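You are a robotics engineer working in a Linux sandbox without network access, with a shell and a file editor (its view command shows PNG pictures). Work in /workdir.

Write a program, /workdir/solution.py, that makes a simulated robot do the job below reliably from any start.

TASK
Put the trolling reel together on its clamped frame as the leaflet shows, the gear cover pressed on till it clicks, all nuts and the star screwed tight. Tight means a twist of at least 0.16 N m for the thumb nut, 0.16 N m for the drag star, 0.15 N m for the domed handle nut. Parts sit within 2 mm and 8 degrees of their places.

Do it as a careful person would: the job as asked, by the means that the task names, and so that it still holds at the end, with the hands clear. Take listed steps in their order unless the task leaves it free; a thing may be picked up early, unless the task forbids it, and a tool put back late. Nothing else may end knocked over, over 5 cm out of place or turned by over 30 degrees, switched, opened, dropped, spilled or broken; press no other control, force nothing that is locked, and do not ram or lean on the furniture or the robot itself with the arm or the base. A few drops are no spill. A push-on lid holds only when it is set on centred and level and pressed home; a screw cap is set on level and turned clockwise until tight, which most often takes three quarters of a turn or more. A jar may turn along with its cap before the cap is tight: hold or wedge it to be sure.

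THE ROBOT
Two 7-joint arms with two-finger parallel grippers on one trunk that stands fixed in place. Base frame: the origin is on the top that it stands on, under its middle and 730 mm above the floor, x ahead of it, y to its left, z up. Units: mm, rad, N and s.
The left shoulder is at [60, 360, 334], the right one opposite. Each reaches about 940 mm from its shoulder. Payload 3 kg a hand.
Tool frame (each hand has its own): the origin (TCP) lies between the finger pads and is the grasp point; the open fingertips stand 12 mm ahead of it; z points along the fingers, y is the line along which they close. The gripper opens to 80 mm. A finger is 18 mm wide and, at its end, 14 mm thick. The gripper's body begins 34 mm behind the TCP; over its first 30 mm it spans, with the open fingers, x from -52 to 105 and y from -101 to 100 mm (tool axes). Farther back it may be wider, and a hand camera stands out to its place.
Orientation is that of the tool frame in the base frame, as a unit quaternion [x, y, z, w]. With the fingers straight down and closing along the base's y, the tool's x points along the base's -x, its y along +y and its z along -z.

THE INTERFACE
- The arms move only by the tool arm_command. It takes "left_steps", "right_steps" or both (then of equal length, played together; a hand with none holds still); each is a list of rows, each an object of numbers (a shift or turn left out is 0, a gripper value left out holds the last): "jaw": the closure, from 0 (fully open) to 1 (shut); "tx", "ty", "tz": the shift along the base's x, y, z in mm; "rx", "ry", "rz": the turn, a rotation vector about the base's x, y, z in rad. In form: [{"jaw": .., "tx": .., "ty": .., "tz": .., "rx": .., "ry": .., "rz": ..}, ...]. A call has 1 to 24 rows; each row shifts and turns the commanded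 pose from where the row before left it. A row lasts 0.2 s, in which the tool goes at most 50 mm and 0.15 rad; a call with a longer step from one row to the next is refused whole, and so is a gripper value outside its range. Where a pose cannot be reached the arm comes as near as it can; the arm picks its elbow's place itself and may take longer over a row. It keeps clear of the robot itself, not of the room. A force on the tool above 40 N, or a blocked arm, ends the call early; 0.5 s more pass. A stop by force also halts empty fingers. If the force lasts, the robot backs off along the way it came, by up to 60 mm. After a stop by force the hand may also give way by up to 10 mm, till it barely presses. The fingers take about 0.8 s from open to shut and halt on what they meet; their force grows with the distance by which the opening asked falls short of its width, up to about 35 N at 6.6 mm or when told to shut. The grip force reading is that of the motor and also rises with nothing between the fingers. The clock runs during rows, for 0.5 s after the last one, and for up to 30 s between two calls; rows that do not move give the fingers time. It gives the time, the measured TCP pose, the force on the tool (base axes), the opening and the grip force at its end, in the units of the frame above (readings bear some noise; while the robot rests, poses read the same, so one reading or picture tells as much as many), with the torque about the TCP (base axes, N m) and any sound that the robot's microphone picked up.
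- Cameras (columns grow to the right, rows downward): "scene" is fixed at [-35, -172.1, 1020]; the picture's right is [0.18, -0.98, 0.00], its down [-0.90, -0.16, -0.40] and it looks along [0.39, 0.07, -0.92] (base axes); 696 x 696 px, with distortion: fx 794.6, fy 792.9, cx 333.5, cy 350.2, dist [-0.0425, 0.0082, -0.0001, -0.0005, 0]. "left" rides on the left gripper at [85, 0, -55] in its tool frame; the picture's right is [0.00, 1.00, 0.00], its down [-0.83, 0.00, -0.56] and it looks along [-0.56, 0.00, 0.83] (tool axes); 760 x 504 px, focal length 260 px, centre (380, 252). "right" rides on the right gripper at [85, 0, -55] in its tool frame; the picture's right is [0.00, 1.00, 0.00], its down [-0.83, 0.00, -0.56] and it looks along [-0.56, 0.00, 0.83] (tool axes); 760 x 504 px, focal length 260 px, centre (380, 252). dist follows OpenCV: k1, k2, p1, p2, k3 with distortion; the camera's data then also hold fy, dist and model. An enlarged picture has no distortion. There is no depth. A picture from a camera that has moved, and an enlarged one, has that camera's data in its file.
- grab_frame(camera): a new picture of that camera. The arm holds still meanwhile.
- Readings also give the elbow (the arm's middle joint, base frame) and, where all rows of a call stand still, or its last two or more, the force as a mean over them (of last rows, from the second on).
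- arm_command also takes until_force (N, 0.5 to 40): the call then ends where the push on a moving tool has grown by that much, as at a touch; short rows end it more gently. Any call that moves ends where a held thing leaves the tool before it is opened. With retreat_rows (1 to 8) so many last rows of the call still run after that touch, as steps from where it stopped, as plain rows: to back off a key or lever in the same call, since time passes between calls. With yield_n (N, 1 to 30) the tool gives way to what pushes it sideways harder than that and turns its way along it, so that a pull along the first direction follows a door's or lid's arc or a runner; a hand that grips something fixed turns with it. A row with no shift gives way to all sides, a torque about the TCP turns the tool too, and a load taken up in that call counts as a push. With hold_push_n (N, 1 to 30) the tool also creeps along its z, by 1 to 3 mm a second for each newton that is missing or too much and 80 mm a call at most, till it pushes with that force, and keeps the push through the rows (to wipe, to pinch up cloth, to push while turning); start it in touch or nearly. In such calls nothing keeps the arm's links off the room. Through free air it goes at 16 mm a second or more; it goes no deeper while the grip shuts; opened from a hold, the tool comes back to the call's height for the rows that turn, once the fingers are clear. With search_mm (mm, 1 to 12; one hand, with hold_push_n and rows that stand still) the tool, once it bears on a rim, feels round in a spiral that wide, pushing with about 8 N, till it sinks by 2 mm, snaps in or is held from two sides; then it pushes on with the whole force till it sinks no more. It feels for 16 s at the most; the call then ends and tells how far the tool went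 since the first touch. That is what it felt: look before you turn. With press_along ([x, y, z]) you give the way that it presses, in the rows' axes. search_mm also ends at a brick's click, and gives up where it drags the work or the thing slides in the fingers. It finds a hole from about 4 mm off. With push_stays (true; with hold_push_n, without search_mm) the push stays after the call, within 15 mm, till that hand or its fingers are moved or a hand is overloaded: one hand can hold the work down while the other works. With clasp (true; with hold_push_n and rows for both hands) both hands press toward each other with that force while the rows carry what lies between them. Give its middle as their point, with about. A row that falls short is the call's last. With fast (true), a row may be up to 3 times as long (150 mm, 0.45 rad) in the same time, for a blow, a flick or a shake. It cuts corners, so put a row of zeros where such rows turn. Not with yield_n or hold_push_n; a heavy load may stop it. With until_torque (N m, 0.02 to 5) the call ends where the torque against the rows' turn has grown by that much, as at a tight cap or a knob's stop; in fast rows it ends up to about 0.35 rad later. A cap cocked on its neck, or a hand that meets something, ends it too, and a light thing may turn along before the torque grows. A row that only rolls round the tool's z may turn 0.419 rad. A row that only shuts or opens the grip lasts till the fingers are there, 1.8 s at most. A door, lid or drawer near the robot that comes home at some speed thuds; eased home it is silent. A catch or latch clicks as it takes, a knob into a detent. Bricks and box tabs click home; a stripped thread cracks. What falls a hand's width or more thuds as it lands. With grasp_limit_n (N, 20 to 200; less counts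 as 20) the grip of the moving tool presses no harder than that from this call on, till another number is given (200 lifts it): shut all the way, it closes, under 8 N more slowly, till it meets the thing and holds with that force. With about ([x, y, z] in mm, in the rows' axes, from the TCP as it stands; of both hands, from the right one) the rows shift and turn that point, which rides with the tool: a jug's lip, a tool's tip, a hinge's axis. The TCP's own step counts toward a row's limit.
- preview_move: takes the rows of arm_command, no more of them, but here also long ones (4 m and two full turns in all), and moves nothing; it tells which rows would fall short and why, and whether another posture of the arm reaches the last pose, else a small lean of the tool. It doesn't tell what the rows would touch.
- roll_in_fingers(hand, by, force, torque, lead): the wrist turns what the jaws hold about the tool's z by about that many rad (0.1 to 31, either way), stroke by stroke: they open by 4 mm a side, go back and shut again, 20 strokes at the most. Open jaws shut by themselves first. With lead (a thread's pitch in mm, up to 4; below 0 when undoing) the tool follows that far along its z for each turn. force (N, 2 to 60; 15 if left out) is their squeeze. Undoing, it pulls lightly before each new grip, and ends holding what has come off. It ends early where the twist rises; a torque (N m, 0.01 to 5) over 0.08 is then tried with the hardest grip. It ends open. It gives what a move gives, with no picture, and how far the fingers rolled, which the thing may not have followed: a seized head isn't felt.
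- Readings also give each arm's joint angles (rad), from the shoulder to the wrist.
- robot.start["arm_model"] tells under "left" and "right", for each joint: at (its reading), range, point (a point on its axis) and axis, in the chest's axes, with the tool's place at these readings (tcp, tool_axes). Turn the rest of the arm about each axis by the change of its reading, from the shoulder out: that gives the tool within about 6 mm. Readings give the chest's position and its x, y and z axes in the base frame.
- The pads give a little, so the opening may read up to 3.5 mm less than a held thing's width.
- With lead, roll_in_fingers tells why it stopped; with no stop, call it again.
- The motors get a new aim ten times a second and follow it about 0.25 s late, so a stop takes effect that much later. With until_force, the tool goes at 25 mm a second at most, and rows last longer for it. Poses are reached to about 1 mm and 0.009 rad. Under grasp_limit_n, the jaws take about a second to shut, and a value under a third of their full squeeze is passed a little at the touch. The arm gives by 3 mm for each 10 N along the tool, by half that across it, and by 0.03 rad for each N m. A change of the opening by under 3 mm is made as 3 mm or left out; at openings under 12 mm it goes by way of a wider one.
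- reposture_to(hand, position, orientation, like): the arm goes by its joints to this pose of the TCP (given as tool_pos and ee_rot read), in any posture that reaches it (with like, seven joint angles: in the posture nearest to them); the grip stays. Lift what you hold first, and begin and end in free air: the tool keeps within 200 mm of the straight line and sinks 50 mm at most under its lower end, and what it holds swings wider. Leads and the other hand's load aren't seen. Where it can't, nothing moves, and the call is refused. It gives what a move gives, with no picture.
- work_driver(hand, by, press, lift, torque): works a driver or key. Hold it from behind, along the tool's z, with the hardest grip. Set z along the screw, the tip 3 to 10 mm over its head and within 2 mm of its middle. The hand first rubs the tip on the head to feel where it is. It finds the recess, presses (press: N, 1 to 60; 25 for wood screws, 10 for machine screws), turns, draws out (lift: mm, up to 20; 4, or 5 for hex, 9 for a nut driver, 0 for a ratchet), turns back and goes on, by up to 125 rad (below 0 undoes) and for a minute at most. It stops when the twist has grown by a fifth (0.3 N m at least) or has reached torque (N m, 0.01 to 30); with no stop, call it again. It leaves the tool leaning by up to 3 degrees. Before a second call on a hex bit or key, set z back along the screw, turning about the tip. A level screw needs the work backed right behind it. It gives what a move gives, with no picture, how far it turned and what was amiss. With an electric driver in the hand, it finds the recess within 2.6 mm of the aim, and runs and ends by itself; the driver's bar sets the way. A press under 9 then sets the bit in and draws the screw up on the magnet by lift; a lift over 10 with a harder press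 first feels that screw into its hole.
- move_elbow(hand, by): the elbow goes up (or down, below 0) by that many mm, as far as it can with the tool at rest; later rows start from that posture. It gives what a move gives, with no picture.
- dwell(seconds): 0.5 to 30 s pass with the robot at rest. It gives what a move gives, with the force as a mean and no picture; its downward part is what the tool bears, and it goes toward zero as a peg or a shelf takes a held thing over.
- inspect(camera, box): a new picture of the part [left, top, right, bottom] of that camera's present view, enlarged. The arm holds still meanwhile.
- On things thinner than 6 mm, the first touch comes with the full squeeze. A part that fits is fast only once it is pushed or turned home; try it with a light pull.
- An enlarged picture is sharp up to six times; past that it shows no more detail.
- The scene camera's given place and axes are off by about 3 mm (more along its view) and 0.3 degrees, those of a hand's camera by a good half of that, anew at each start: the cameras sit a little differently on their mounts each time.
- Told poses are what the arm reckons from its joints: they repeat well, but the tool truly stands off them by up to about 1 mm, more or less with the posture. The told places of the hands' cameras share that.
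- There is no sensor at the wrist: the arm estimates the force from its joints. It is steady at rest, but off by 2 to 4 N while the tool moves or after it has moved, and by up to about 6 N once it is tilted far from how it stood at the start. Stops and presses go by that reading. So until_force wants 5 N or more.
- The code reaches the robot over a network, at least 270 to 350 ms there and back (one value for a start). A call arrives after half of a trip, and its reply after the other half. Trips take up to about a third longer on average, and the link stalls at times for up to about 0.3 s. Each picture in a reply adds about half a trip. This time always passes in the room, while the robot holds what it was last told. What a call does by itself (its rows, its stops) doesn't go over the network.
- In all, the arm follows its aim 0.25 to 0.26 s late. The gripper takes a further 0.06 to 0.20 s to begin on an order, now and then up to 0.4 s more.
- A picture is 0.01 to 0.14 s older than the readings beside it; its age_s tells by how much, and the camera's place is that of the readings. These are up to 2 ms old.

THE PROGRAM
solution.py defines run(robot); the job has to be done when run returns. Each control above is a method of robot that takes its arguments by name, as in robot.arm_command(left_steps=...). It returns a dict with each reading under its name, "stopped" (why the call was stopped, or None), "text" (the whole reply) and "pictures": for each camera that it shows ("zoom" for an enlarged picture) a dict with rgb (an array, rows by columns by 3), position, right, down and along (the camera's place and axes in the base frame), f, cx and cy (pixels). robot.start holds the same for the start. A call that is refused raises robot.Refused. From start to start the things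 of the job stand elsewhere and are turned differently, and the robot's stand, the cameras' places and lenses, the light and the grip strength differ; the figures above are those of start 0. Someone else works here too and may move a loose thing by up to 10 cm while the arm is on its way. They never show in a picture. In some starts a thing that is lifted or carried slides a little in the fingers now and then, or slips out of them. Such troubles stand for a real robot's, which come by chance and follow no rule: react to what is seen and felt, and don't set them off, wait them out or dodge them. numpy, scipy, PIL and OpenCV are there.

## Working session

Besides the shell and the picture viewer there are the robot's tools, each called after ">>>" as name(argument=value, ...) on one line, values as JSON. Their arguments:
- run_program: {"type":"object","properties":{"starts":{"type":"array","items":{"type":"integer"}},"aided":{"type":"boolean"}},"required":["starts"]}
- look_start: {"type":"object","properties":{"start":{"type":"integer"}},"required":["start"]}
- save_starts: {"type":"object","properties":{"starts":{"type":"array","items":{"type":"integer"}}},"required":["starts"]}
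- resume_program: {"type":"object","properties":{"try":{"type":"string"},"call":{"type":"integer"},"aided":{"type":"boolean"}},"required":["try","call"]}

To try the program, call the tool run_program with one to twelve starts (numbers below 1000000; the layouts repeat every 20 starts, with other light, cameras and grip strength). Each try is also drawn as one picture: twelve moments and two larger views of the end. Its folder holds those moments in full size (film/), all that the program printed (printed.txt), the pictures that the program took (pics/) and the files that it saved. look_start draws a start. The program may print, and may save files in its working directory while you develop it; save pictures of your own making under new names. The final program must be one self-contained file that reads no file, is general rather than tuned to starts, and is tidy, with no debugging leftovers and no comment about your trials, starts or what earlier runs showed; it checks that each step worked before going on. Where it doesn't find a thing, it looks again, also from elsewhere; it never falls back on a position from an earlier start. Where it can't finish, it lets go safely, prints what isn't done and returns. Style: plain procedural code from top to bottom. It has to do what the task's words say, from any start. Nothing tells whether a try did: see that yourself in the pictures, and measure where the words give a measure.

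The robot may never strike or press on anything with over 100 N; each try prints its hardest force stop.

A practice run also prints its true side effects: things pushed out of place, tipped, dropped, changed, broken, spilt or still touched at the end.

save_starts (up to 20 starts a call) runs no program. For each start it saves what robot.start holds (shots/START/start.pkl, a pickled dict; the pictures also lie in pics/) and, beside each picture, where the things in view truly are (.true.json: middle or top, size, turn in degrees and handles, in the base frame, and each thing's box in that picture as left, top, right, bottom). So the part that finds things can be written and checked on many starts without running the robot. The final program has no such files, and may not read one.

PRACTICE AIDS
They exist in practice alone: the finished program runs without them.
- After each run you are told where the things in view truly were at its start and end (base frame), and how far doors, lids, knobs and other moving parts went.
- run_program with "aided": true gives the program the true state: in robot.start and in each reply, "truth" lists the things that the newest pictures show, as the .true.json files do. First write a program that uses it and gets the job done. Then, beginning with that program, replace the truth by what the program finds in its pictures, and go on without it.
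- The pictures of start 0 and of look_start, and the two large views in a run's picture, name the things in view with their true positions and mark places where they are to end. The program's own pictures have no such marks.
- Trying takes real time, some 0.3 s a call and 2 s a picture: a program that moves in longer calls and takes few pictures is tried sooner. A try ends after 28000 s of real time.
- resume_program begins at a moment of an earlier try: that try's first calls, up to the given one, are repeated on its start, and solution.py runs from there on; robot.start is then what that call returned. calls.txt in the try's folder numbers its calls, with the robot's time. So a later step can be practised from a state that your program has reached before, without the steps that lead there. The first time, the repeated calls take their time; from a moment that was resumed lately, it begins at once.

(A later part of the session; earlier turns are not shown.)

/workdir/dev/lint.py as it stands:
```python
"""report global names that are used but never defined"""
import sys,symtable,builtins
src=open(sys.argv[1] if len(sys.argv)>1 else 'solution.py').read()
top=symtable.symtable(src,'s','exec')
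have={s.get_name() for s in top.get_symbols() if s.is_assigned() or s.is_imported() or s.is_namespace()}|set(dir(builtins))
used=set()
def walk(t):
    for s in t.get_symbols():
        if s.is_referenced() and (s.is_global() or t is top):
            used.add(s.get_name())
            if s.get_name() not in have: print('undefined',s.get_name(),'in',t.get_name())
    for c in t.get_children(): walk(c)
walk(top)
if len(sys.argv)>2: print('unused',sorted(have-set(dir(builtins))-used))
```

```bash
cd /workdir; ls; ls dev dev/src; wc -l dev/src/*; cat dev/build.sh
```

```text
dev
pics
runs
shots
solution.py
start0
v
dev:
L.sh
M.sh
V.py
build.sh
e1.py
e10.py
e2.py
e3.py
e4.py
e5.py
e6.py
e7.py
e8.py
e9.py
ed.py
lib0.py
lib1.py
lint.py
mock.py
mont.py
probe_show.py
resume
src
src_ctx3
survey1.py
survey2.py
t1.py
t10.py
t11.py
t12.py
t13.py
t14.py
t15.py
t16.py
t17.py
t18.py
t19.py
t2.py
t20.py
t21.py
t22.py
t23.py
t24.py
t25.py
t3.py
t4.py
t5.py
t6.py
t7.py
t8.py
t9.py
vt.py
x_probe.py
zdev.py

dev/src:
a_head.py
b_shapes.py
b_smap.py
c_find.py
c_fit.py
d_arm.py
e_plan.py
f_look.py
g_job.py
   73 dev/src/a_head.py
  129 dev/src/b_shapes.py
   49 dev/src/b_smap.py
  229 dev/src/c_find.py
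  103 dev/src/c_fit.py
  307 dev/src/d_arm.py
  240 dev/src/e_plan.py
  159 dev/src/f_look.py
  289 dev/src/g_job.py
 1578 total
#!/bin/bash
# build.sh [extra files]: dev build;  build.sh final
cd /workdir
if [ "$1" = final ]; then cat dev/src/*.py > solution.py; else cat dev/src/*.py dev/zdev.py "$@" > solution.py; fi
python3 dev/lint.py
```

```bash
cd /workdir/dev/src; cat a_head.py b_shapes.py b_smap.py
```

```text
"""Puts the trolling reel together on its clamped frame, in the order of the leaflet.

Every part is found by laying the edges of its model over pictures from the hand's camera. A part that lies
badly is first stood upright on a free spot. Each part is looked at again before it is gripped, while it is held
and after it is put on. Lengths are in mm, angles in rad, poses are 4 x 4 matrices in the base frame.
"""
from itertools import product
from types import SimpleNamespace

import cv2
import numpy as np
from scipy.spatial.transform import Rotation

job = SimpleNamespace()  # what is known so far: readings, the frame's pose, the parts and the obstacle maps
DEG = np.pi / 180


class Setback(Exception):
    """A step did not work out."""


# ---------------------------------------------------------------------------------------------------- poses

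def shift(x=0.0, y=0.0, z=0.0):
    pose = np.eye(4)
    pose[:3, 3] = x, y, z
    return pose


def turn(x=0.0, y=0.0, z=0.0):
    """The pose of a turn by the rotation vector (x, y, z)."""
    pose = np.eye(4)
    pose[:3, :3] = cv2.Rodrigues(np.array([x, y, z], float))[0]
    return pose


def placed(pose, points):
    return np.asarray(points, float) @ pose[:3, :3].T + pose[:3, 3]


def inverse(pose):
    return np.linalg.inv(pose)


def difference(start, goal):
    """The shift and the rotation vector that lead from one pose to another."""
    return goal[:3, 3] - start[:3, 3], Rotation.from_matrix(goal[:3, :3] @ start[:3, :3].T).as_rotvec()


def yaw_of(pose):
    return np.arctan2(-pose[0, 1], pose[1, 1])


def norm(vectors):
    return np.linalg.norm(vectors, axis=-1)


def unit(vectors):
    return vectors / np.maximum(norm(vectors), 1e-9)[..., None]


def wrapped(angle, period=2 * np.pi):
    return (angle + period / 2) % period - period / 2


def grid(*axes):
    return np.stack(np.meshgrid(*axes, indexing="ij"), -1).reshape(-1, len(axes)).astype(float)


def downward(yaw, pitch=0.0):
    """The tool pointing down, pitched about its closing line. A pitch above zero lifts the camera's side."""
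    return turn(z=yaw) @ turn(y=np.pi + pitch)



# ---------------------------------------------------------------------------------------------------- shapes

def circle(radius, x=0.0, y=0.0):
    angles = np.linspace(0, 2 * np.pi, 4 * int(np.clip(radius, 5, 20)), endpoint=False)
    return np.c_[x + radius * np.cos(angles), y + radius * np.sin(angles)]


def oblong(left, right, front, back):
    return np.array([[left, front], [right, front], [right, back], [left, back]], float)


def repeated(corners, count):
    """An outline made of the same corners all the way round."""
    return np.vstack([np.dot(corners, turn(z=-2 * np.pi * step / count)[:2, :2]) for step in range(count)])


def hull(*outlines):
    return cv2.convexHull(np.vstack(outlines).astype(np.float32))[:, 0].astype(float)


def prism(low, high, *outlines, pose=np.eye(4)):
    """A block between two heights, with its edges and points on its skin. Outlines after the first are holes."""
    box = np.array([[*outlines[0].min(0), low], [*outlines[0].max(0), high]])
    mask = np.zeros((4 * np.ptp(box, axis=0)[:2] + 2).astype(int), np.uint8)
    cv2.fillPoly(mask, [np.rint(4 * (outline - box[0, :2]))[:, ::-1].astype(np.int32) for outline in outlines], 1)
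    up, edges = np.array([0, 0, 1.0]), []  # a piece of edge is its middle, its run and the normals of its two faces
    spacing = np.clip(np.ptp(box, axis=0).max() / 16, 1.5, 4)
    for number, outline in enumerate(outlines):
        corners = np.c_[outline, np.zeros(len(outline))]
        sides = np.roll(corners, -1, 0) - corners
        normals = unit(np.cross(sides, up)) * (-1 if number else 1)
        for corner, side, normal, previous in zip(corners, sides, normals, np.roll(normals, 1, 0)):
            for start, run, other in ((low, side, -up), (high, side, up), (low, (high - low) * up, previous)):
                count = max(1, round(norm(run) / spacing))
                edges += [[corner + start * up + (piece + 0.5) * run / count, run / count, normal, other] for piece in range(count)]
    edges = np.array(edges) @ pose[:3, :3].T
    edges[:, 0] += pose[:3, 3]
    faces = grid(*[np.arange(1, size, 8) for size in mask.shape]).astype(int)
    faces = faces[mask[tuple(faces.T)] > 0] / 4 + box[0, :2]
    skin = [edges[:, 0]] + [placed(pose, np.c_[faces, np.full(len(faces), z)]) for z in (low, high)]
    return SimpleNamespace(edges=edges, skin=np.vstack(skin), box=box, into=inverse(pose),
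                           mask=cv2.erode(mask, np.ones((3, 3)), borderValue=0))


def thinned(points, spacing):
    return points[np.unique(np.rint(points / spacing), axis=0, return_index=True)[1]]


def solid(*prisms):
    skin = thinned(np.vstack([block.skin for block in prisms]), 1.5)
    middle = (skin.min(0) + skin.max(0)) / 2
    return SimpleNamespace(prisms=prisms, edges=np.vstack([block.edges for block in prisms]), skin=skin,
                           middle=middle, radius=norm(skin - middle).max())


def hidden(shape, points, eye):
    """Which of the points the shape hides from the eye, all in the shape's own frame."""
    covered = np.zeros(len(points), bool)
    for block in shape.prisms:
        starts = placed(block.into, points)
        rays = placed(block.into, eye) - starts + 1e-6
        reach = (block.box[:, None] + [[[0.2]], [[-0.2]]] - starts) / rays
        enter, leave = reach.min(0).max(1).clip(0), reach.max(0).min(1).clip(None, 1)
        hit = enter < leave
        if hit.any():
            inside = starts[hit, :2] + rays[hit, :2] * np.linspace(enter[hit], leave[hit], 9)[..., None]
            index = np.rint(4 * (inside - block.box[0, :2])).astype(int)
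            covered[hit] |= block.mask[index[..., 0], index[..., 1]].any(0)
    return covered


def seen_edges(shape, eye):
    """The shape's creases and outlines that show from the eye."""
    points, _, first, second = shape.edges.transpose(1, 0, 2)
    facing = [((eye - points) * normal).sum(1) > 0 for normal in (first, second)]
    edges = shape.edges[np.where((first * second).sum(1) < 0.85, facing[0] | facing[1], facing[0] ^ facing[1])]
    return edges[~hidden(shape, edges[:, 0], eye)]


# Each part has its origin under its hole and is turned as in the finished reel.
RODS = [(-51.0, 0.0), (8.86, 50.23), (8.86, -50.23)]
SHAFT = (30.0, 0.0)
BLADE = np.array([(15, 19), (34, 24), (34, 32), (15, 37), (-15, 37), (-34, 32), (-34, 24), (-15, 19)], float)
SIDEWAYS = turn(z=np.pi / 2) @ turn(x=np.pi / 2)
SHAPES = {
    "stand": solid(prism(0, 22, oblong(-80, 80, -80, 80)), prism(22, 30, circle(57), circle(5.3))),
    "frame": solid(prism(29.9, 30, circle(55.8), circle(5.3)),
                   *[prism(30, 104.6, circle(2.5, *rod)) for rod in RODS],
                   *[prism(30, 37, circle(2, -51, y)) for y in (-11, 11)]),
    "foot": solid(prism(0, 56, oblong(-5.8, 5.8, -17, 17), circle(2.9), circle(2.4, 0, 11), circle(2.4, 0, -11)),
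                  prism(20, 36, oblong(-13.3, -5.8, -12, 12)), prism(-16.3, -13.3, BLADE, pose=SIDEWAYS)),
    "pillar": solid(prism(0, 56, circle(6), circle(2.9))),
    "spool": solid(prism(0, 10, circle(5)), prism(10.5, 12, circle(43)), prism(12, 59, circle(38.5)),
                   prism(59, 61, circle(43)), prism(61, 63, circle(9)), prism(63, 91, circle(5))),
    "head plate": solid(prism(3, 5, circle(60)), prism(0, 8, circle(55.8), circle(5.3), *[circle(2.9, *rod) for rod in RODS]),
                        prism(8, 9.5, circle(9, *SHAFT)),
                        prism(9.5, 54, circle(5, *SHAFT)), prism(54, 70, circle(3.1, *SHAFT))),
    "thumb nut": solid(prism(0, 4.2, circle(7)), prism(4.2, 14, circle(10.7), circle(2.9))),
    "main gear": solid(prism(0, 10, circle(22), circle(5.3))),
    "pinion": solid(prism(0, 14, circle(8.2), circle(5.3))),
    "black washer": solid(prism(0.4, 2.2, circle(18), circle(5.5))),
    "steel washer": solid(prism(0, 2.5, circle(16), circle(5.5))),
    "sleeve": solid(prism(0, 16, circle(8), circle(5.3))),
    "cover": solid(prism(0, 24, hull(circle(27.3), circle(14, -30)), circle(8.5))),
    "star": solid(prism(0, 10, repeated([(10.8, -6), (25.5, -3), (28, 0), (25.5, 3)], 6), circle(5.3))),
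    "handle": solid(prism(0, 5, hull(circle(8, 0, 48), circle(8, 0, -48)), oblong(-3.4, 3.4, -3.4, 3.4)),
                    *[prism(9, 26.5, circle(8.7, 0, y)) for y in (-48, 48)]),
    "domed nut": solid(prism(-0.1, 0, circle(3.1)), prism(0, 13.5, circle(10.7)), prism(13.5, 17.5, circle(0.2))),
}
COUNTS = {"pillar": 2, "thumb nut": 3}
TEETH = {  # the number of teeth and the toothed face
    "main gear": (42, solid(prism(9.9, 10, repeated([(21, -0.9), (22.7, -0.45), (22.7, 0.45), (21, 0.9)], 42), circle(5.3)))),
    "pinion": (14, solid(prism(13.9, 14, repeated([(7.2, -0.95), (9, -0.5), (9, 0.5), (7.2, 0.95)], 14), circle(5.3)))),
}
# The turn about its own axis after which a part looks the same again, and the turns that lay it on its side.
PERIODS = {"stand": 90, "foot": 360, "head plate": 360, "cover": 360, "star": 60, "handle": 180}
LYING = {"foot": (90, -90), "handle": (90,), "pillar": (90,), "thumb nut": (90,), "pinion": (90,), "sleeve": (90,),
         "domed nut": (90,)}
TALL = ("foot", "pillar")
REVERSIBLE = ("foot", "pillar", "pinion", "sleeve", "main gear", "black washer", "steel washer", "star")  # alike at both ends
# How each part looks: from and to which warmth (red against blue), and from and to which brightness.
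BRASS, BLACK, PALE = (0.5, 1, 0, 256), (-1, 0.35, 0, 70), (-1, 0.35, 75, 256)
TINTS = {"stand": (0.15, 1, 0, 256), "thumb nut": BRASS, "main gear": BRASS, "star": BRASS, "head plate": BRASS, "cover": BLACK, "black washer": BLACK,
         "steel washer": PALE, "sleeve": PALE, "domed nut": (-1, 0.4, 0, 256), "pinion": (-1, 0.35, 0, 256),
         "handle": (-1, 0.45, 0, 110), "foot": (-1, 0.5, 0, 190), "pillar": (-1, 0.6, 0, 256), "spool": (-1, 1, 0, 256)}
DARK_SPOTS = {"foot": [(0, y, 55) for y in (-11, 0, 11)], "pillar": [(0, 0, 55)], "thumb nut": [(0, 0, 13)],
              "pinion": [(0, 0, 12)], "handle": [(0, -48, 18), (0, 48, 18)]}


# ---------------------------------------------------------------------------------------------------- the workplace

MAP_CORNER, MAP_CELL, MAP_SHAPE = np.array([-300, -1200]), 2.0, (650, 1200)
# The furniture round the frame, in the frame's axes: left, right, front, back and height of each block.
FURNITURE = [(-140, 172, 102, 225, 8), (-140, 170, -353, -91, 8), (-140, 172, 302, 900, 8),  # boards
             (-130, 150, 318, 900, 40), (-10, 900, -900, -405, 180),  # the neighbour's things and the bench
             (-80, 80, -80, 80, 22), (-122, -92, -131, -123, 16), (-122, -92, -207, -199, 16)]  # frame's base, ribs
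# Round fixtures: place, radius and height of the pegs, the spool's stand and the frame's clamps.
PEGS = [(-10, -235, 4, 26), (-10, -322, 4, 26), (10, 125, 4, 28), (10, 190, 4, 28), (145, 165, 3, 20), (75, 125, 3, 20),
        (75, 190, 3, 20), (110, -305, 20, 20), *[(x, y, 16, 42) for x in (-49, 49) for y in (-49, 49)]]
LEAFLETS = [(-276, 150), (440, 900)]  # each leans away from its foot, between two sides
LEAFLET_FOOT, LEAFLET_SLOPE, LEAFLET_TOP = 184, 1.73, 275


def cells(points):
    index = np.rint((points[..., :2] - MAP_CORNER) / MAP_CELL).astype(int)
    return index[..., 0].clip(0, MAP_SHAPE[0] - 1), index[..., 1].clip(0, MAP_SHAPE[1] - 1)


def widened(heights, margin):
    size = 2 * round(margin / MAP_CELL) + 1
    return cv2.dilate(heights, cv2.getStructuringElement(cv2.MORPH_ELLIPSE, (size, size)))


def map_spots():
    return (MAP_CORNER + MAP_CELL * grid(*map(np.arange, MAP_SHAPE))).reshape(*MAP_SHAPE, 2)


def robot_map():
    """The height of the robot's own post, mast and feet, and of the scene camera where that stands low."""
    spots, camera = map_spots(), job.robot.start["pictures"]["scene"]["position"]
    x, y = spots[..., 0], np.abs(spots[..., 1])
    return np.select([(x < -10) & (y < 30), (norm(spots - camera[:2]) < 100) & (camera[2] < 750),
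                      (np.hypot(x - 60, y - 360) < 88) | ((x < 50) & (np.abs(y - 360) < 98)),
                      (norm(spots) < 35) | ((np.abs(x) < 72) & (y < 27)), norm(spots) < 52], [900, 900, 420, 108, 52]).astype(np.float32)


def fixture_map(pegs):
    """The height of all that stands fixed: the robot and the furniture round the frame."""
    x, y = np.moveaxis((map_spots() - job.frame[:2, 3]) @ job.frame[:2, :2], 2, 0)
    blocks = [(height, (x > left) & (x < right) & (y > front) & (y < back)) for left, right, front, back, height in FURNITURE]
    blocks += [(height, np.hypot(x - peg_x, y - peg_y) < radius) for peg_x, peg_y, radius, height in pegs]
    blocks += [(np.minimum((x - LEAFLET_FOOT) * LEAFLET_SLOPE, LEAFLET_TOP), (y > front) & (y < back)) for front, back in LEAFLETS]
    heights = robot_map()
    for height, where in blocks:
        np.maximum(heights, height * where, out=heights, casting="unsafe")
    return heights
```

```bash
cd /workdir/dev/src; cat c_fit.py c_find.py
```

```text
# ---------------------------------------------------------------------------------------------------- pictures

BRIGHTNESS = np.log(np.arange(256, dtype=np.float32) + 16)


def view_of(picture, camera):
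    """A picture with its camera's told pose. The camera's name picks the correction of that pose."""
    pose = shift(*(picture["position"] + job.biases[camera]))
    pose[:3, :3] = Rotation.from_matrix(np.transpose([picture[axis] for axis in ("right", "down", "along")])).as_matrix()
    levels = [np.ascontiguousarray(picture["rgb"], np.uint8)]
    for _ in range(3):
        levels.append(cv2.pyrDown(levels[-1]))
    return SimpleNamespace(told=pose, camera=camera, f=picture["f"], centre=np.array([picture["cx"], picture["cy"]]) - 0.5,
                           levels=levels, size=np.array(levels[0].shape[1::-1]), blockers=[])


def eye_of(view):
    return view.told @ job.mounts[view.camera]


def pixels(view, local):
    """Where points in the camera's frame lie in the picture."""
    return view.centre + view.f * local[..., :2] / np.maximum(local[..., 2:], 1)


def in_picture(view, spots, border=3):
    return ((spots > border) & (spots < view.size - border)).all(-1)


def colours(view, spots, level=0):
    return cv2.remap(view.levels[level], (spots / 2 ** level).astype(np.float32), None, cv2.INTER_LINEAR,
                     borderMode=cv2.BORDER_REPLICATE)


def edges_in(view, shape, pose, others=()):
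    """The shape's edges that a view shows. Others are pairs of a shape and its pose that may be in the way."""
    eye = eye_of(view)
    edges = seen_edges(shape, placed(inverse(pose), eye[:3, 3]))
    edges = edges[in_picture(view, pixels(view, placed(inverse(eye) @ pose, edges[:, 0])))]
    for other, place in [*others, *view.blockers]:
        edges = edges[~hidden(other, placed(inverse(place) @ pose, edges[:, 0]), placed(inverse(place), eye[:3, 3]))]
    return edges


def probe(view, pose, edges, reach):
    """Looks for the picture's edges across those of the model, up to the reach.

    Gives for each piece of edge its place and the way across it in the camera's frame, its length in the picture,
    and how far off in mm the picture's edges lie, with their worth from 0 to 1.
    """
    into = inverse(eye_of(view)) @ pose
    local = placed(into, edges[:, 0])
    spots = pixels(view, local)
    runs = pixels(view, local + edges[:, 1] @ into[:3, :3].T) - spots
    along = unit(runs)
    across = along[:, ::-1] * [1, -1]
    grain = np.median(local[:, 2]) / view.f
    step = max(reach / grain / 6, 0.7)
    level = int(np.clip(np.log2(step) + 0.3, 0, 3))
    count = int(np.ceil(reach / grain / step)) + 2
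    offsets = step * np.arange(-count, count + 1)
    lines = spots[:, None] + offsets[:, None] * across[:, None]
    sides = [BRIGHTNESS[colours(view, lines + side * max(step, 1.2) * along[:, None], level)] for side in (-1, 0, 1)]
    profile = sum(sides) / 3
    strength = norm(profile[:, 2:] - profile[:, :-2]) - 0.7 * norm(sides[2] - sides[0])[:, 1:-1]
    before, middle, after = strength[:, :-2], strength[:, 1:-1], strength[:, 2:]
    between = (0.5 * (after - before) / np.maximum(2 * middle - before - after, 1e-6)).clip(-1, 1)
    peak = (middle >= before) & (middle > after) & (middle > 0)
    return SimpleNamespace(local=local, ways=np.c_[across, -(across * local[:, :2]).sum(1) / local[:, 2]], lengths=norm(runs),
                           misses=(offsets[2:-2] + step * between) * local[:, 2:] / view.f,
                           worth=peak * middle ** 2 / (middle ** 2 + 0.12 ** 2))


def fit(shape, pose, views, spread, reaches, others=(), axes=np.eye(3), mount=False):
    """Moves the shape till its edges lie on those of the views, and gives that pose.

    The spread tells how far the pose may be off along and about the axes. With mount, the camera's own place on
    the hand is corrected too.
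    """
    firmness = 1 / np.r_[spread, np.array([2, 2, 2, 0.005, 0.005, 0.005]) if mount else np.full(6, 1e-6)] ** 2
    total = np.zeros(12)
    for reach in reaches:
        shown = [(view, edges_in(view, shape, pose, others)) for view in views]
        for _ in range(3):
            normal, pull, middle = np.diag(firmness), -firmness * total, placed(pose, shape.middle)
            for view, edges in [pair for pair in shown if len(pair[1]) > 5]:
                found, eye = probe(view, pose, edges, reach), eye_of(view)
                worth = found.worth ** 2 * np.exp(-(found.misses / reach) ** 2)
                misses = found.misses[np.arange(len(edges)), worth.argmax(1)]
                weights = worth.max(1) / (1 + (3 * misses / reach) ** 2) * found.lengths / found.lengths.sum() * 600 / reach ** 2
                turned = found.ways @ eye[:3, :3].T
                slopes = np.c_[turned @ axes, np.cross(placed(eye, found.local) - middle, turned) @ axes,
                               -found.ways, -np.cross(found.local, found.ways)]
                normal += slopes.T @ (slopes * weights[:, None])
                pull += slopes.T @ (weights * misses)
            step = np.linalg.solve(normal, pull)
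            total += step
            pose = shift(*(middle + axes @ step[:3])) @ turn(*(axes @ step[3:6])) @ shift(*-middle) @ pose
            if mount:
                job.mounts[views[0].camera] = job.mounts[views[0].camera] @ shift(*step[6:9]) @ turn(*step[9:])
    return pose


# ---------------------------------------------------------------------------------------------------- finding parts

CELL, LEVEL, WAYS = 2.0, 4.0, 6  # the edge volume's cell, the step between its levels and its number of directions
FLOORS = np.array([0, 8, 16, 24])  # heights over the base of a search that a part may rest at


def flattened(view, corner, size, cell, height):
    """The view as it would lie on a level plane, with x down the rows, and where it covers that plane."""
    into = inverse(eye_of(view)) @ shift(*corner, height)
    lens = np.array([[view.f, 0, view.centre[0]], [0, view.f, view.centre[1]], [0, 0, 1]])
    warp = lens @ np.c_[cell * into[:3, 1], cell * into[:3, 0], into[:3, 3]]
    level = int(np.clip(np.log2(cell * view.f / (eye_of(view)[2, 3] - height)), 0, 3))
    warp[:2] /= 2 ** level
    source, how = view.levels[level], cv2.INTER_LINEAR | cv2.WARP_INVERSE_MAP
    covered = cv2.warpPerspective(np.ones(source.shape[:2], np.uint8), warp, tuple(size[::-1]), flags=how)
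    return cv2.warpPerspective(source, warp, tuple(size[::-1]), flags=how, borderMode=cv2.BORDER_REPLICATE), covered


def edge_volume(views, corner, size, base, levels):
    """For each level from the base up, direction and cell: how well the views agree that an edge runs there."""
    layers, border = [], 90
    for view in [view for view in views if eye_of(view)[2, 3] > base + 20]:
        eye, start = eye_of(view)[:3, 3] - [0, 0, base], corner - border
        flat, covered = flattened(view, start, 2 * size + 2 * border, CELL / 2, base)
        flat = cv2.GaussianBlur(BRIGHTNESS[flat], (0, 0), 0.6)
        slopes = [cv2.Sobel(flat, -1, *order) / 4 for order in ((0, 1), (1, 0))]
        xx, xy, yy = [np.einsum("ijk,ijk->ij", slopes[a], slopes[b]) for a, b in ((0, 0), (0, 1), (1, 1))]
        strengths = [np.sqrt(np.abs(xx * np.sin(way) ** 2 - xy * np.sin(2 * way) + yy * np.cos(way) ** 2))
                     for way in np.linspace(0, np.pi, WAYS, endpoint=False, dtype=np.float32)]
        away = norm(start + CELL * grid(*map(np.arange, size + border)) - eye[:2]).reshape(size + border) / eye[2]
        weight = 255 * cv2.erode(covered, np.ones((5, 5)))[::2, ::2] / (1 + away ** 2) ** 3
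        maps = [(strength - strengths[way - WAYS // 2] - cv2.GaussianBlur(strength, (0, 0), 2.5) / 2).clip(0) ** 2
                for way, strength in enumerate(strengths)]
        maps = [cv2.dilate(square / (square + 0.12 ** 2), np.ones((3, 3)))[::2, ::2] * weight for square in maps]
        layers.append((eye, np.array([*maps, weight]).astype(np.uint8)))
    volume = np.zeros((levels, WAYS, *size), np.uint8)
    for level in range(levels):
        total = np.zeros((WAYS + 1, *size), np.float32)
        for eye, maps in layers:
            scale = eye[2] / max(eye[2] - level * LEVEL, 1)
            offset = ((scale - 1) * (corner - eye[:2]) + border) / CELL
            warp = np.array([[scale, 0, offset[1]], [0, scale, offset[0]]])
            for summed, source in zip(total, maps):
                summed += cv2.warpAffine(source, warp, tuple(size[::-1]), flags=cv2.INTER_LINEAR | cv2.WARP_INVERSE_MAP)
        volume[level] = 255 * total[:-1] / (total[-1] + 5)
    return volume


def rests(kind, dropped):
    """The ways a part may rest on the plane z = 0 with its middle over the origin, in groups of all its turns."""
    shape, leans = SHAPES[kind], [(lean, 0) for lean in LYING.get(kind, ())]
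    step = min(20 * DEG, 4 / shape.radius)
    if dropped:
        leans = list(product((25, 55, 90), range(0, PERIODS.get(kind, 1), 90)))
        leans += [] if kind in REVERSIBLE else [(180 - lean, side) for lean, side in [(0, 0), *leans] if lean < 90]
    for lean, side in [(0, 0), *leans]:
        period = (360 if lean % 180 else PERIODS.get(kind, 1)) * DEG
        pose = turn(y=lean * DEG) @ turn(z=side * DEG) @ shift(*-shape.middle)
        pose[2, 3] -= placed(pose, shape.skin)[:, 2].min()
        yield [turn(z=yaw) @ pose for yaw in np.linspace(0, period, int(np.ceil(period / step)), endpoint=False)]


def hunches(kind, dropped, volume, corner, base, floors, count):
    """The poses in which the part's edges, as seen from above, find most support in the volume."""
    shape, size = SHAPES[kind], np.array(volume.shape[2:])
    pad = int(shape.radius / CELL) + 2
    under = cells(corner + CELL * grid(*map(np.arange, size)).reshape(*size, 2))
    lowest, highest = -widened(-job.ground, 4)[under] - base, widened(job.heights, 0.7 * shape.radius)[under] - base
    floors = {floor: fits for floor in floors if (fits := (lowest < floor + 4) & (highest > floor - 4)).any()}
    for poses in rests(kind, dropped):
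        edges = seen_edges(shape, placed(inverse(poses[0]), [1, 1, 300]))
        edges = edges[np.abs(unit(edges[:, 1]) @ poses[0][2, :3]) < 0.5]
        edges = edges[np.linspace(0, len(edges) - 1, min(len(edges), 64)).astype(int)]
        poses = [(shift(z=floor) @ pose, fits) for pose in poses for floor, fits in floors.items()]
        best, which = np.zeros(size, np.uint16), np.zeros(size, np.uint16)
        for number, (pose, fits) in enumerate(poses):
            along = edges[:, 1] @ pose[:3, :3].T
            ways = np.rint(np.arctan2(along[:, 1], along[:, 0]) / np.pi * WAYS).astype(int) % WAYS
            total = np.zeros(size + 2 * pad, np.uint16)
            for (x, y, level), way in zip(np.rint(placed(pose, edges[:, 0]) / [CELL, CELL, LEVEL]).astype(int), ways):
                total[pad - x:pad - x + size[0], pad - y:pad - y + size[1]] += volume[min(level, len(volume) - 1), way]
            total = total[pad:-pad, pad:-pad] * fits
            which[total > best] = number
            best = np.maximum(best, total)
        for _ in range(count):
            spot = np.unravel_index(best.argmax(), best.shape)
            if best[spot]:
                yield shift(*(corner + CELL * np.array(spot)), base) @ poses[which[spot]][0]
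            cv2.circle(best, (int(spot[1]), int(spot[0])), 5, 0, -1)


def in_sight(point, eyes, heights):
    """From which of the eyes nothing on the height map hides the point."""
    rays = point + np.linspace(0.2, 1, 40)[:, None, None] * (eyes - point)
    return (rays[..., 2] > heights[cells(rays)] - 6).all(0)


def best_views(views, point, count):
    """The views that show the point largest and most nearly from above."""
    def merit(view):
        local = placed(inverse(eye_of(view)), point)
        upward = unit(eye_of(view)[:3, 3] - point)[2]
        shown = local[2] > 0 and in_picture(view, pixels(view, local), 8) and in_sight(point, eye_of(view)[None, :3, 3], job.heights)[0]
        return shown * upward * view.f / norm(local)

    return [view for view in sorted(views, key=merit)[:-count - 1:-1] if merit(view) > 0]


def agreement(shape, pose, views, slack, others=()):
    """From 0 to 1: how well the shape's edges lie on those of the views, in every direction alike."""
    matched, total = np.zeros(4), np.full(4, 1e-6)
    for view in views:
        edges = edges_in(view, shape, pose, others)
        if len(edges) > 5:
            found = probe(view, pose, edges, 2 * slack)
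            worth = (found.worth * np.exp(-0.5 * (found.misses / slack) ** 2)).max(1)
            runs = edges[:, 1] @ pose[:3, :3].T @ eye_of(view)[:3, :3]
            lengthwise = (pose[:3, 1] @ eye_of(view)[:3, :3])[:2] @ [1, 1j]
            ways = np.rint(np.angle(runs[:, :2] @ [1, 1j] * np.conj(lengthwise)) * 4 / np.pi).astype(int) % 4
            matched += np.bincount(ways, found.lengths * worth, 4)
            total += np.bincount(ways, found.lengths, 4)
    return np.exp(np.average(np.log(matched / total + 0.02), weights=np.sqrt(total)))


def refined(kind, pose, views, spread, reaches, others=(), axes=np.eye(3)):
    """Fits a part, first coarsely and then with its teeth. Gives its pose and how well that matches."""
    shape = SHAPES[kind]
    if kind in TEETH and pose[2, 2] > 0.8:
        count, shape = TEETH[kind]
        pose, reaches = fit(shape, pose, views, spread, reaches[:-1], others, axes), (1.0, 0.7)
        pose = max((pose @ turn(z=step * np.pi / 2 / count) for step in range(4)),
                   key=lambda tried: agreement(shape, tried, views, 0.4, others))
    pose = fit(shape, pose, views, spread, reaches, others, axes)
    return pose, agreement(shape, pose, views, 0.5, others)


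def likeness(kind, pose, views):
    """From 0 to 1: how far the part has its colour, for which glare may stand, and its dark spots."""
    upright, spots, alike = pose[2, 2] > 0.8, DARK_SPOTS.get(kind, []), []
    for view in views:
        points = placed(inverse(eye_of(view)) @ pose, [*spots, *SHAPES[kind].skin[::3]])
        seen = colours(view, pixels(view, points)[None])[0].astype(float)
        red, green, blue = np.median(seen, axis=0)
        coldest, warmest, darkest, brightest = TINTS[kind]
        warmth, brightness = (red - blue) / (red + blue + 10), max(red, green, blue)
        tinted = (coldest < warmth < warmest or brightness > 235) and darkest <= brightness < brightest
        spotted = not spots or seen[:len(spots)].max() < 90
        alike.append((0.5 + 0.5 * tinted) * (0.6 + 0.4 * spotted if upright or kind == "handle" else 0.85))
    return np.mean(alike)


def footing(kind, pose):
    """From 0 to 1: how well the part in this pose rests on something without reaching into it."""
    points = placed(pose, SHAPES[kind].skin)
    sunk = np.percentile((job.ground[cells(points)] - points[:, 2]).clip(0), 95)
    gaps = points[:, 2] - job.heights[cells(points)]
    return (0.7 + 0.3 / (1 + (max(gaps.min(), 0) / 4) ** 4)) / (1 + (sunk / 4) ** 2) * (1 if np.median(gaps) > -1.5 else 0.3)


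def candidates(kinds, views, low, high, base=0, count=0, dropped=()):
    """Poses that parts of these kinds may have between two corners of the table, each with its score, the best first.

    With a count, that many are tried for each rest; without, two for each rest and floor. Dropped kinds may lie any way.
    """
    size, found = np.ceil((high - low) / CELL).astype(int), []
    tallest = max(2 * SHAPES[kind].radius for kind in kinds)
    volume = edge_volume(views, low, size, base, int(min(tallest + max(FLOORS), 104) / LEVEL) + 1)
    for kind in kinds:
        searches = [(FLOORS, COUNTS.get(kind, 1) - 1 + count)] if count else [([floor], 2) for floor in FLOORS]
        lean = 0.15 if kind in dropped else 0.07
        for pose in [pose for search in searches for pose in hunches(kind, kind in dropped, volume, low, base, *search)]:
            near = best_views(views, placed(pose, SHAPES[kind].middle), 4)
            if near:
                pose, score = refined(kind, pose, near, [3, 3, 1.5, lean, lean, 0.1], (4, 2, 1.2))
                score *= likeness(kind, pose, near) * footing(kind, pose)
                found.append(SimpleNamespace(kind=kind, pose=pose, score=score, dropped=kind in dropped))
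    return sorted(found, key=lambda part: -part.score)


def body(part):
    return placed(part.pose, SHAPES[part.kind].skin)


def middle_of(part):
    return placed(part.pose, SHAPES[part.kind].middle)


def overlap(first, second):
    """Whether two parts would take up the same room."""
    ground = [{tuple(cell) for cell in np.rint(body(part)[:, :2] / 3)} for part in (first, second)]
    return len(ground[0] & ground[1]) > 0.25 * min(map(len, ground))


def chosen(found, known=()):
    """The best candidates that fit together with the known parts, no more of a kind than there are."""
    parts = list(known)
    for part in sorted(found, key=lambda part: -part.score * SHAPES[part.kind].radius ** 0.2):
        if sum(other.kind == part.kind for other in parts) < COUNTS.get(part.kind, 1) and not any(overlap(part, other) for other in parts):
            parts.append(part)
    return parts


def turned_about(point, vector):
    return shift(*point) @ turn(*vector) @ shift(*-np.asarray(point))


def pinned_down(kind, views, part, reach):
    """The part of this kind that fits close views best near where a part was seen, or None."""
    shape, point, fits = SHAPES[kind], middle_of(part), []
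    base = max(8 * round(body(part)[:, 2].min() / 8) - 16, 0)
    found = candidates([kind], views, point[:2] - reach - shape.radius, point[:2] + reach + shape.radius, base, 0, [kind] * part.dropped)
    poses = [other.pose for other in found if norm(middle_of(other) - point) < reach + 10]
    for end in (1, 0, -1):  # upright, lying and upside down
        for pose in [pose for pose in poses if int(pose[2, 2] / 0.8) == end][:2]:
            middle = placed(pose, shape.middle)
            if end:
                level = turned_about(middle, np.cross(pose[:3, 2], [0, 0, end])) @ pose
                level = turned_about(middle, np.cross(level[:3, 2], [0, 0, end])) @ level
                seeds = [(level, 0.003)] + [(turned_about(middle, (0.25 * np.cos(way), 0.25 * np.sin(way), 0)) @ level, 0.15)
                                            for way in np.arange(6) * 60 * DEG] + [(pose, 0.15)]
            else:
                seeds = [(turned_about(middle, (0, 0, way)) @ pose, 0.1) for way in np.arange(8) * 45 * DEG]
            for seed, lean in seeds:
                fitted, score = refined(kind, seed, views, [3, 3, 3, lean, lean, 0.2], (np.clip(shape.radius / 6, 3, 8), 3, 1.5, 0.6))
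                score *= likeness(kind, fitted, views) * footing(kind, fitted) * (1 if lean < 0.01 else 0.97 if shape.radius > 30 else 0.88)
                fits.append(SimpleNamespace(kind=kind, pose=fitted, score=score))
    return max(fits, key=lambda part: part.score, default=None)
```

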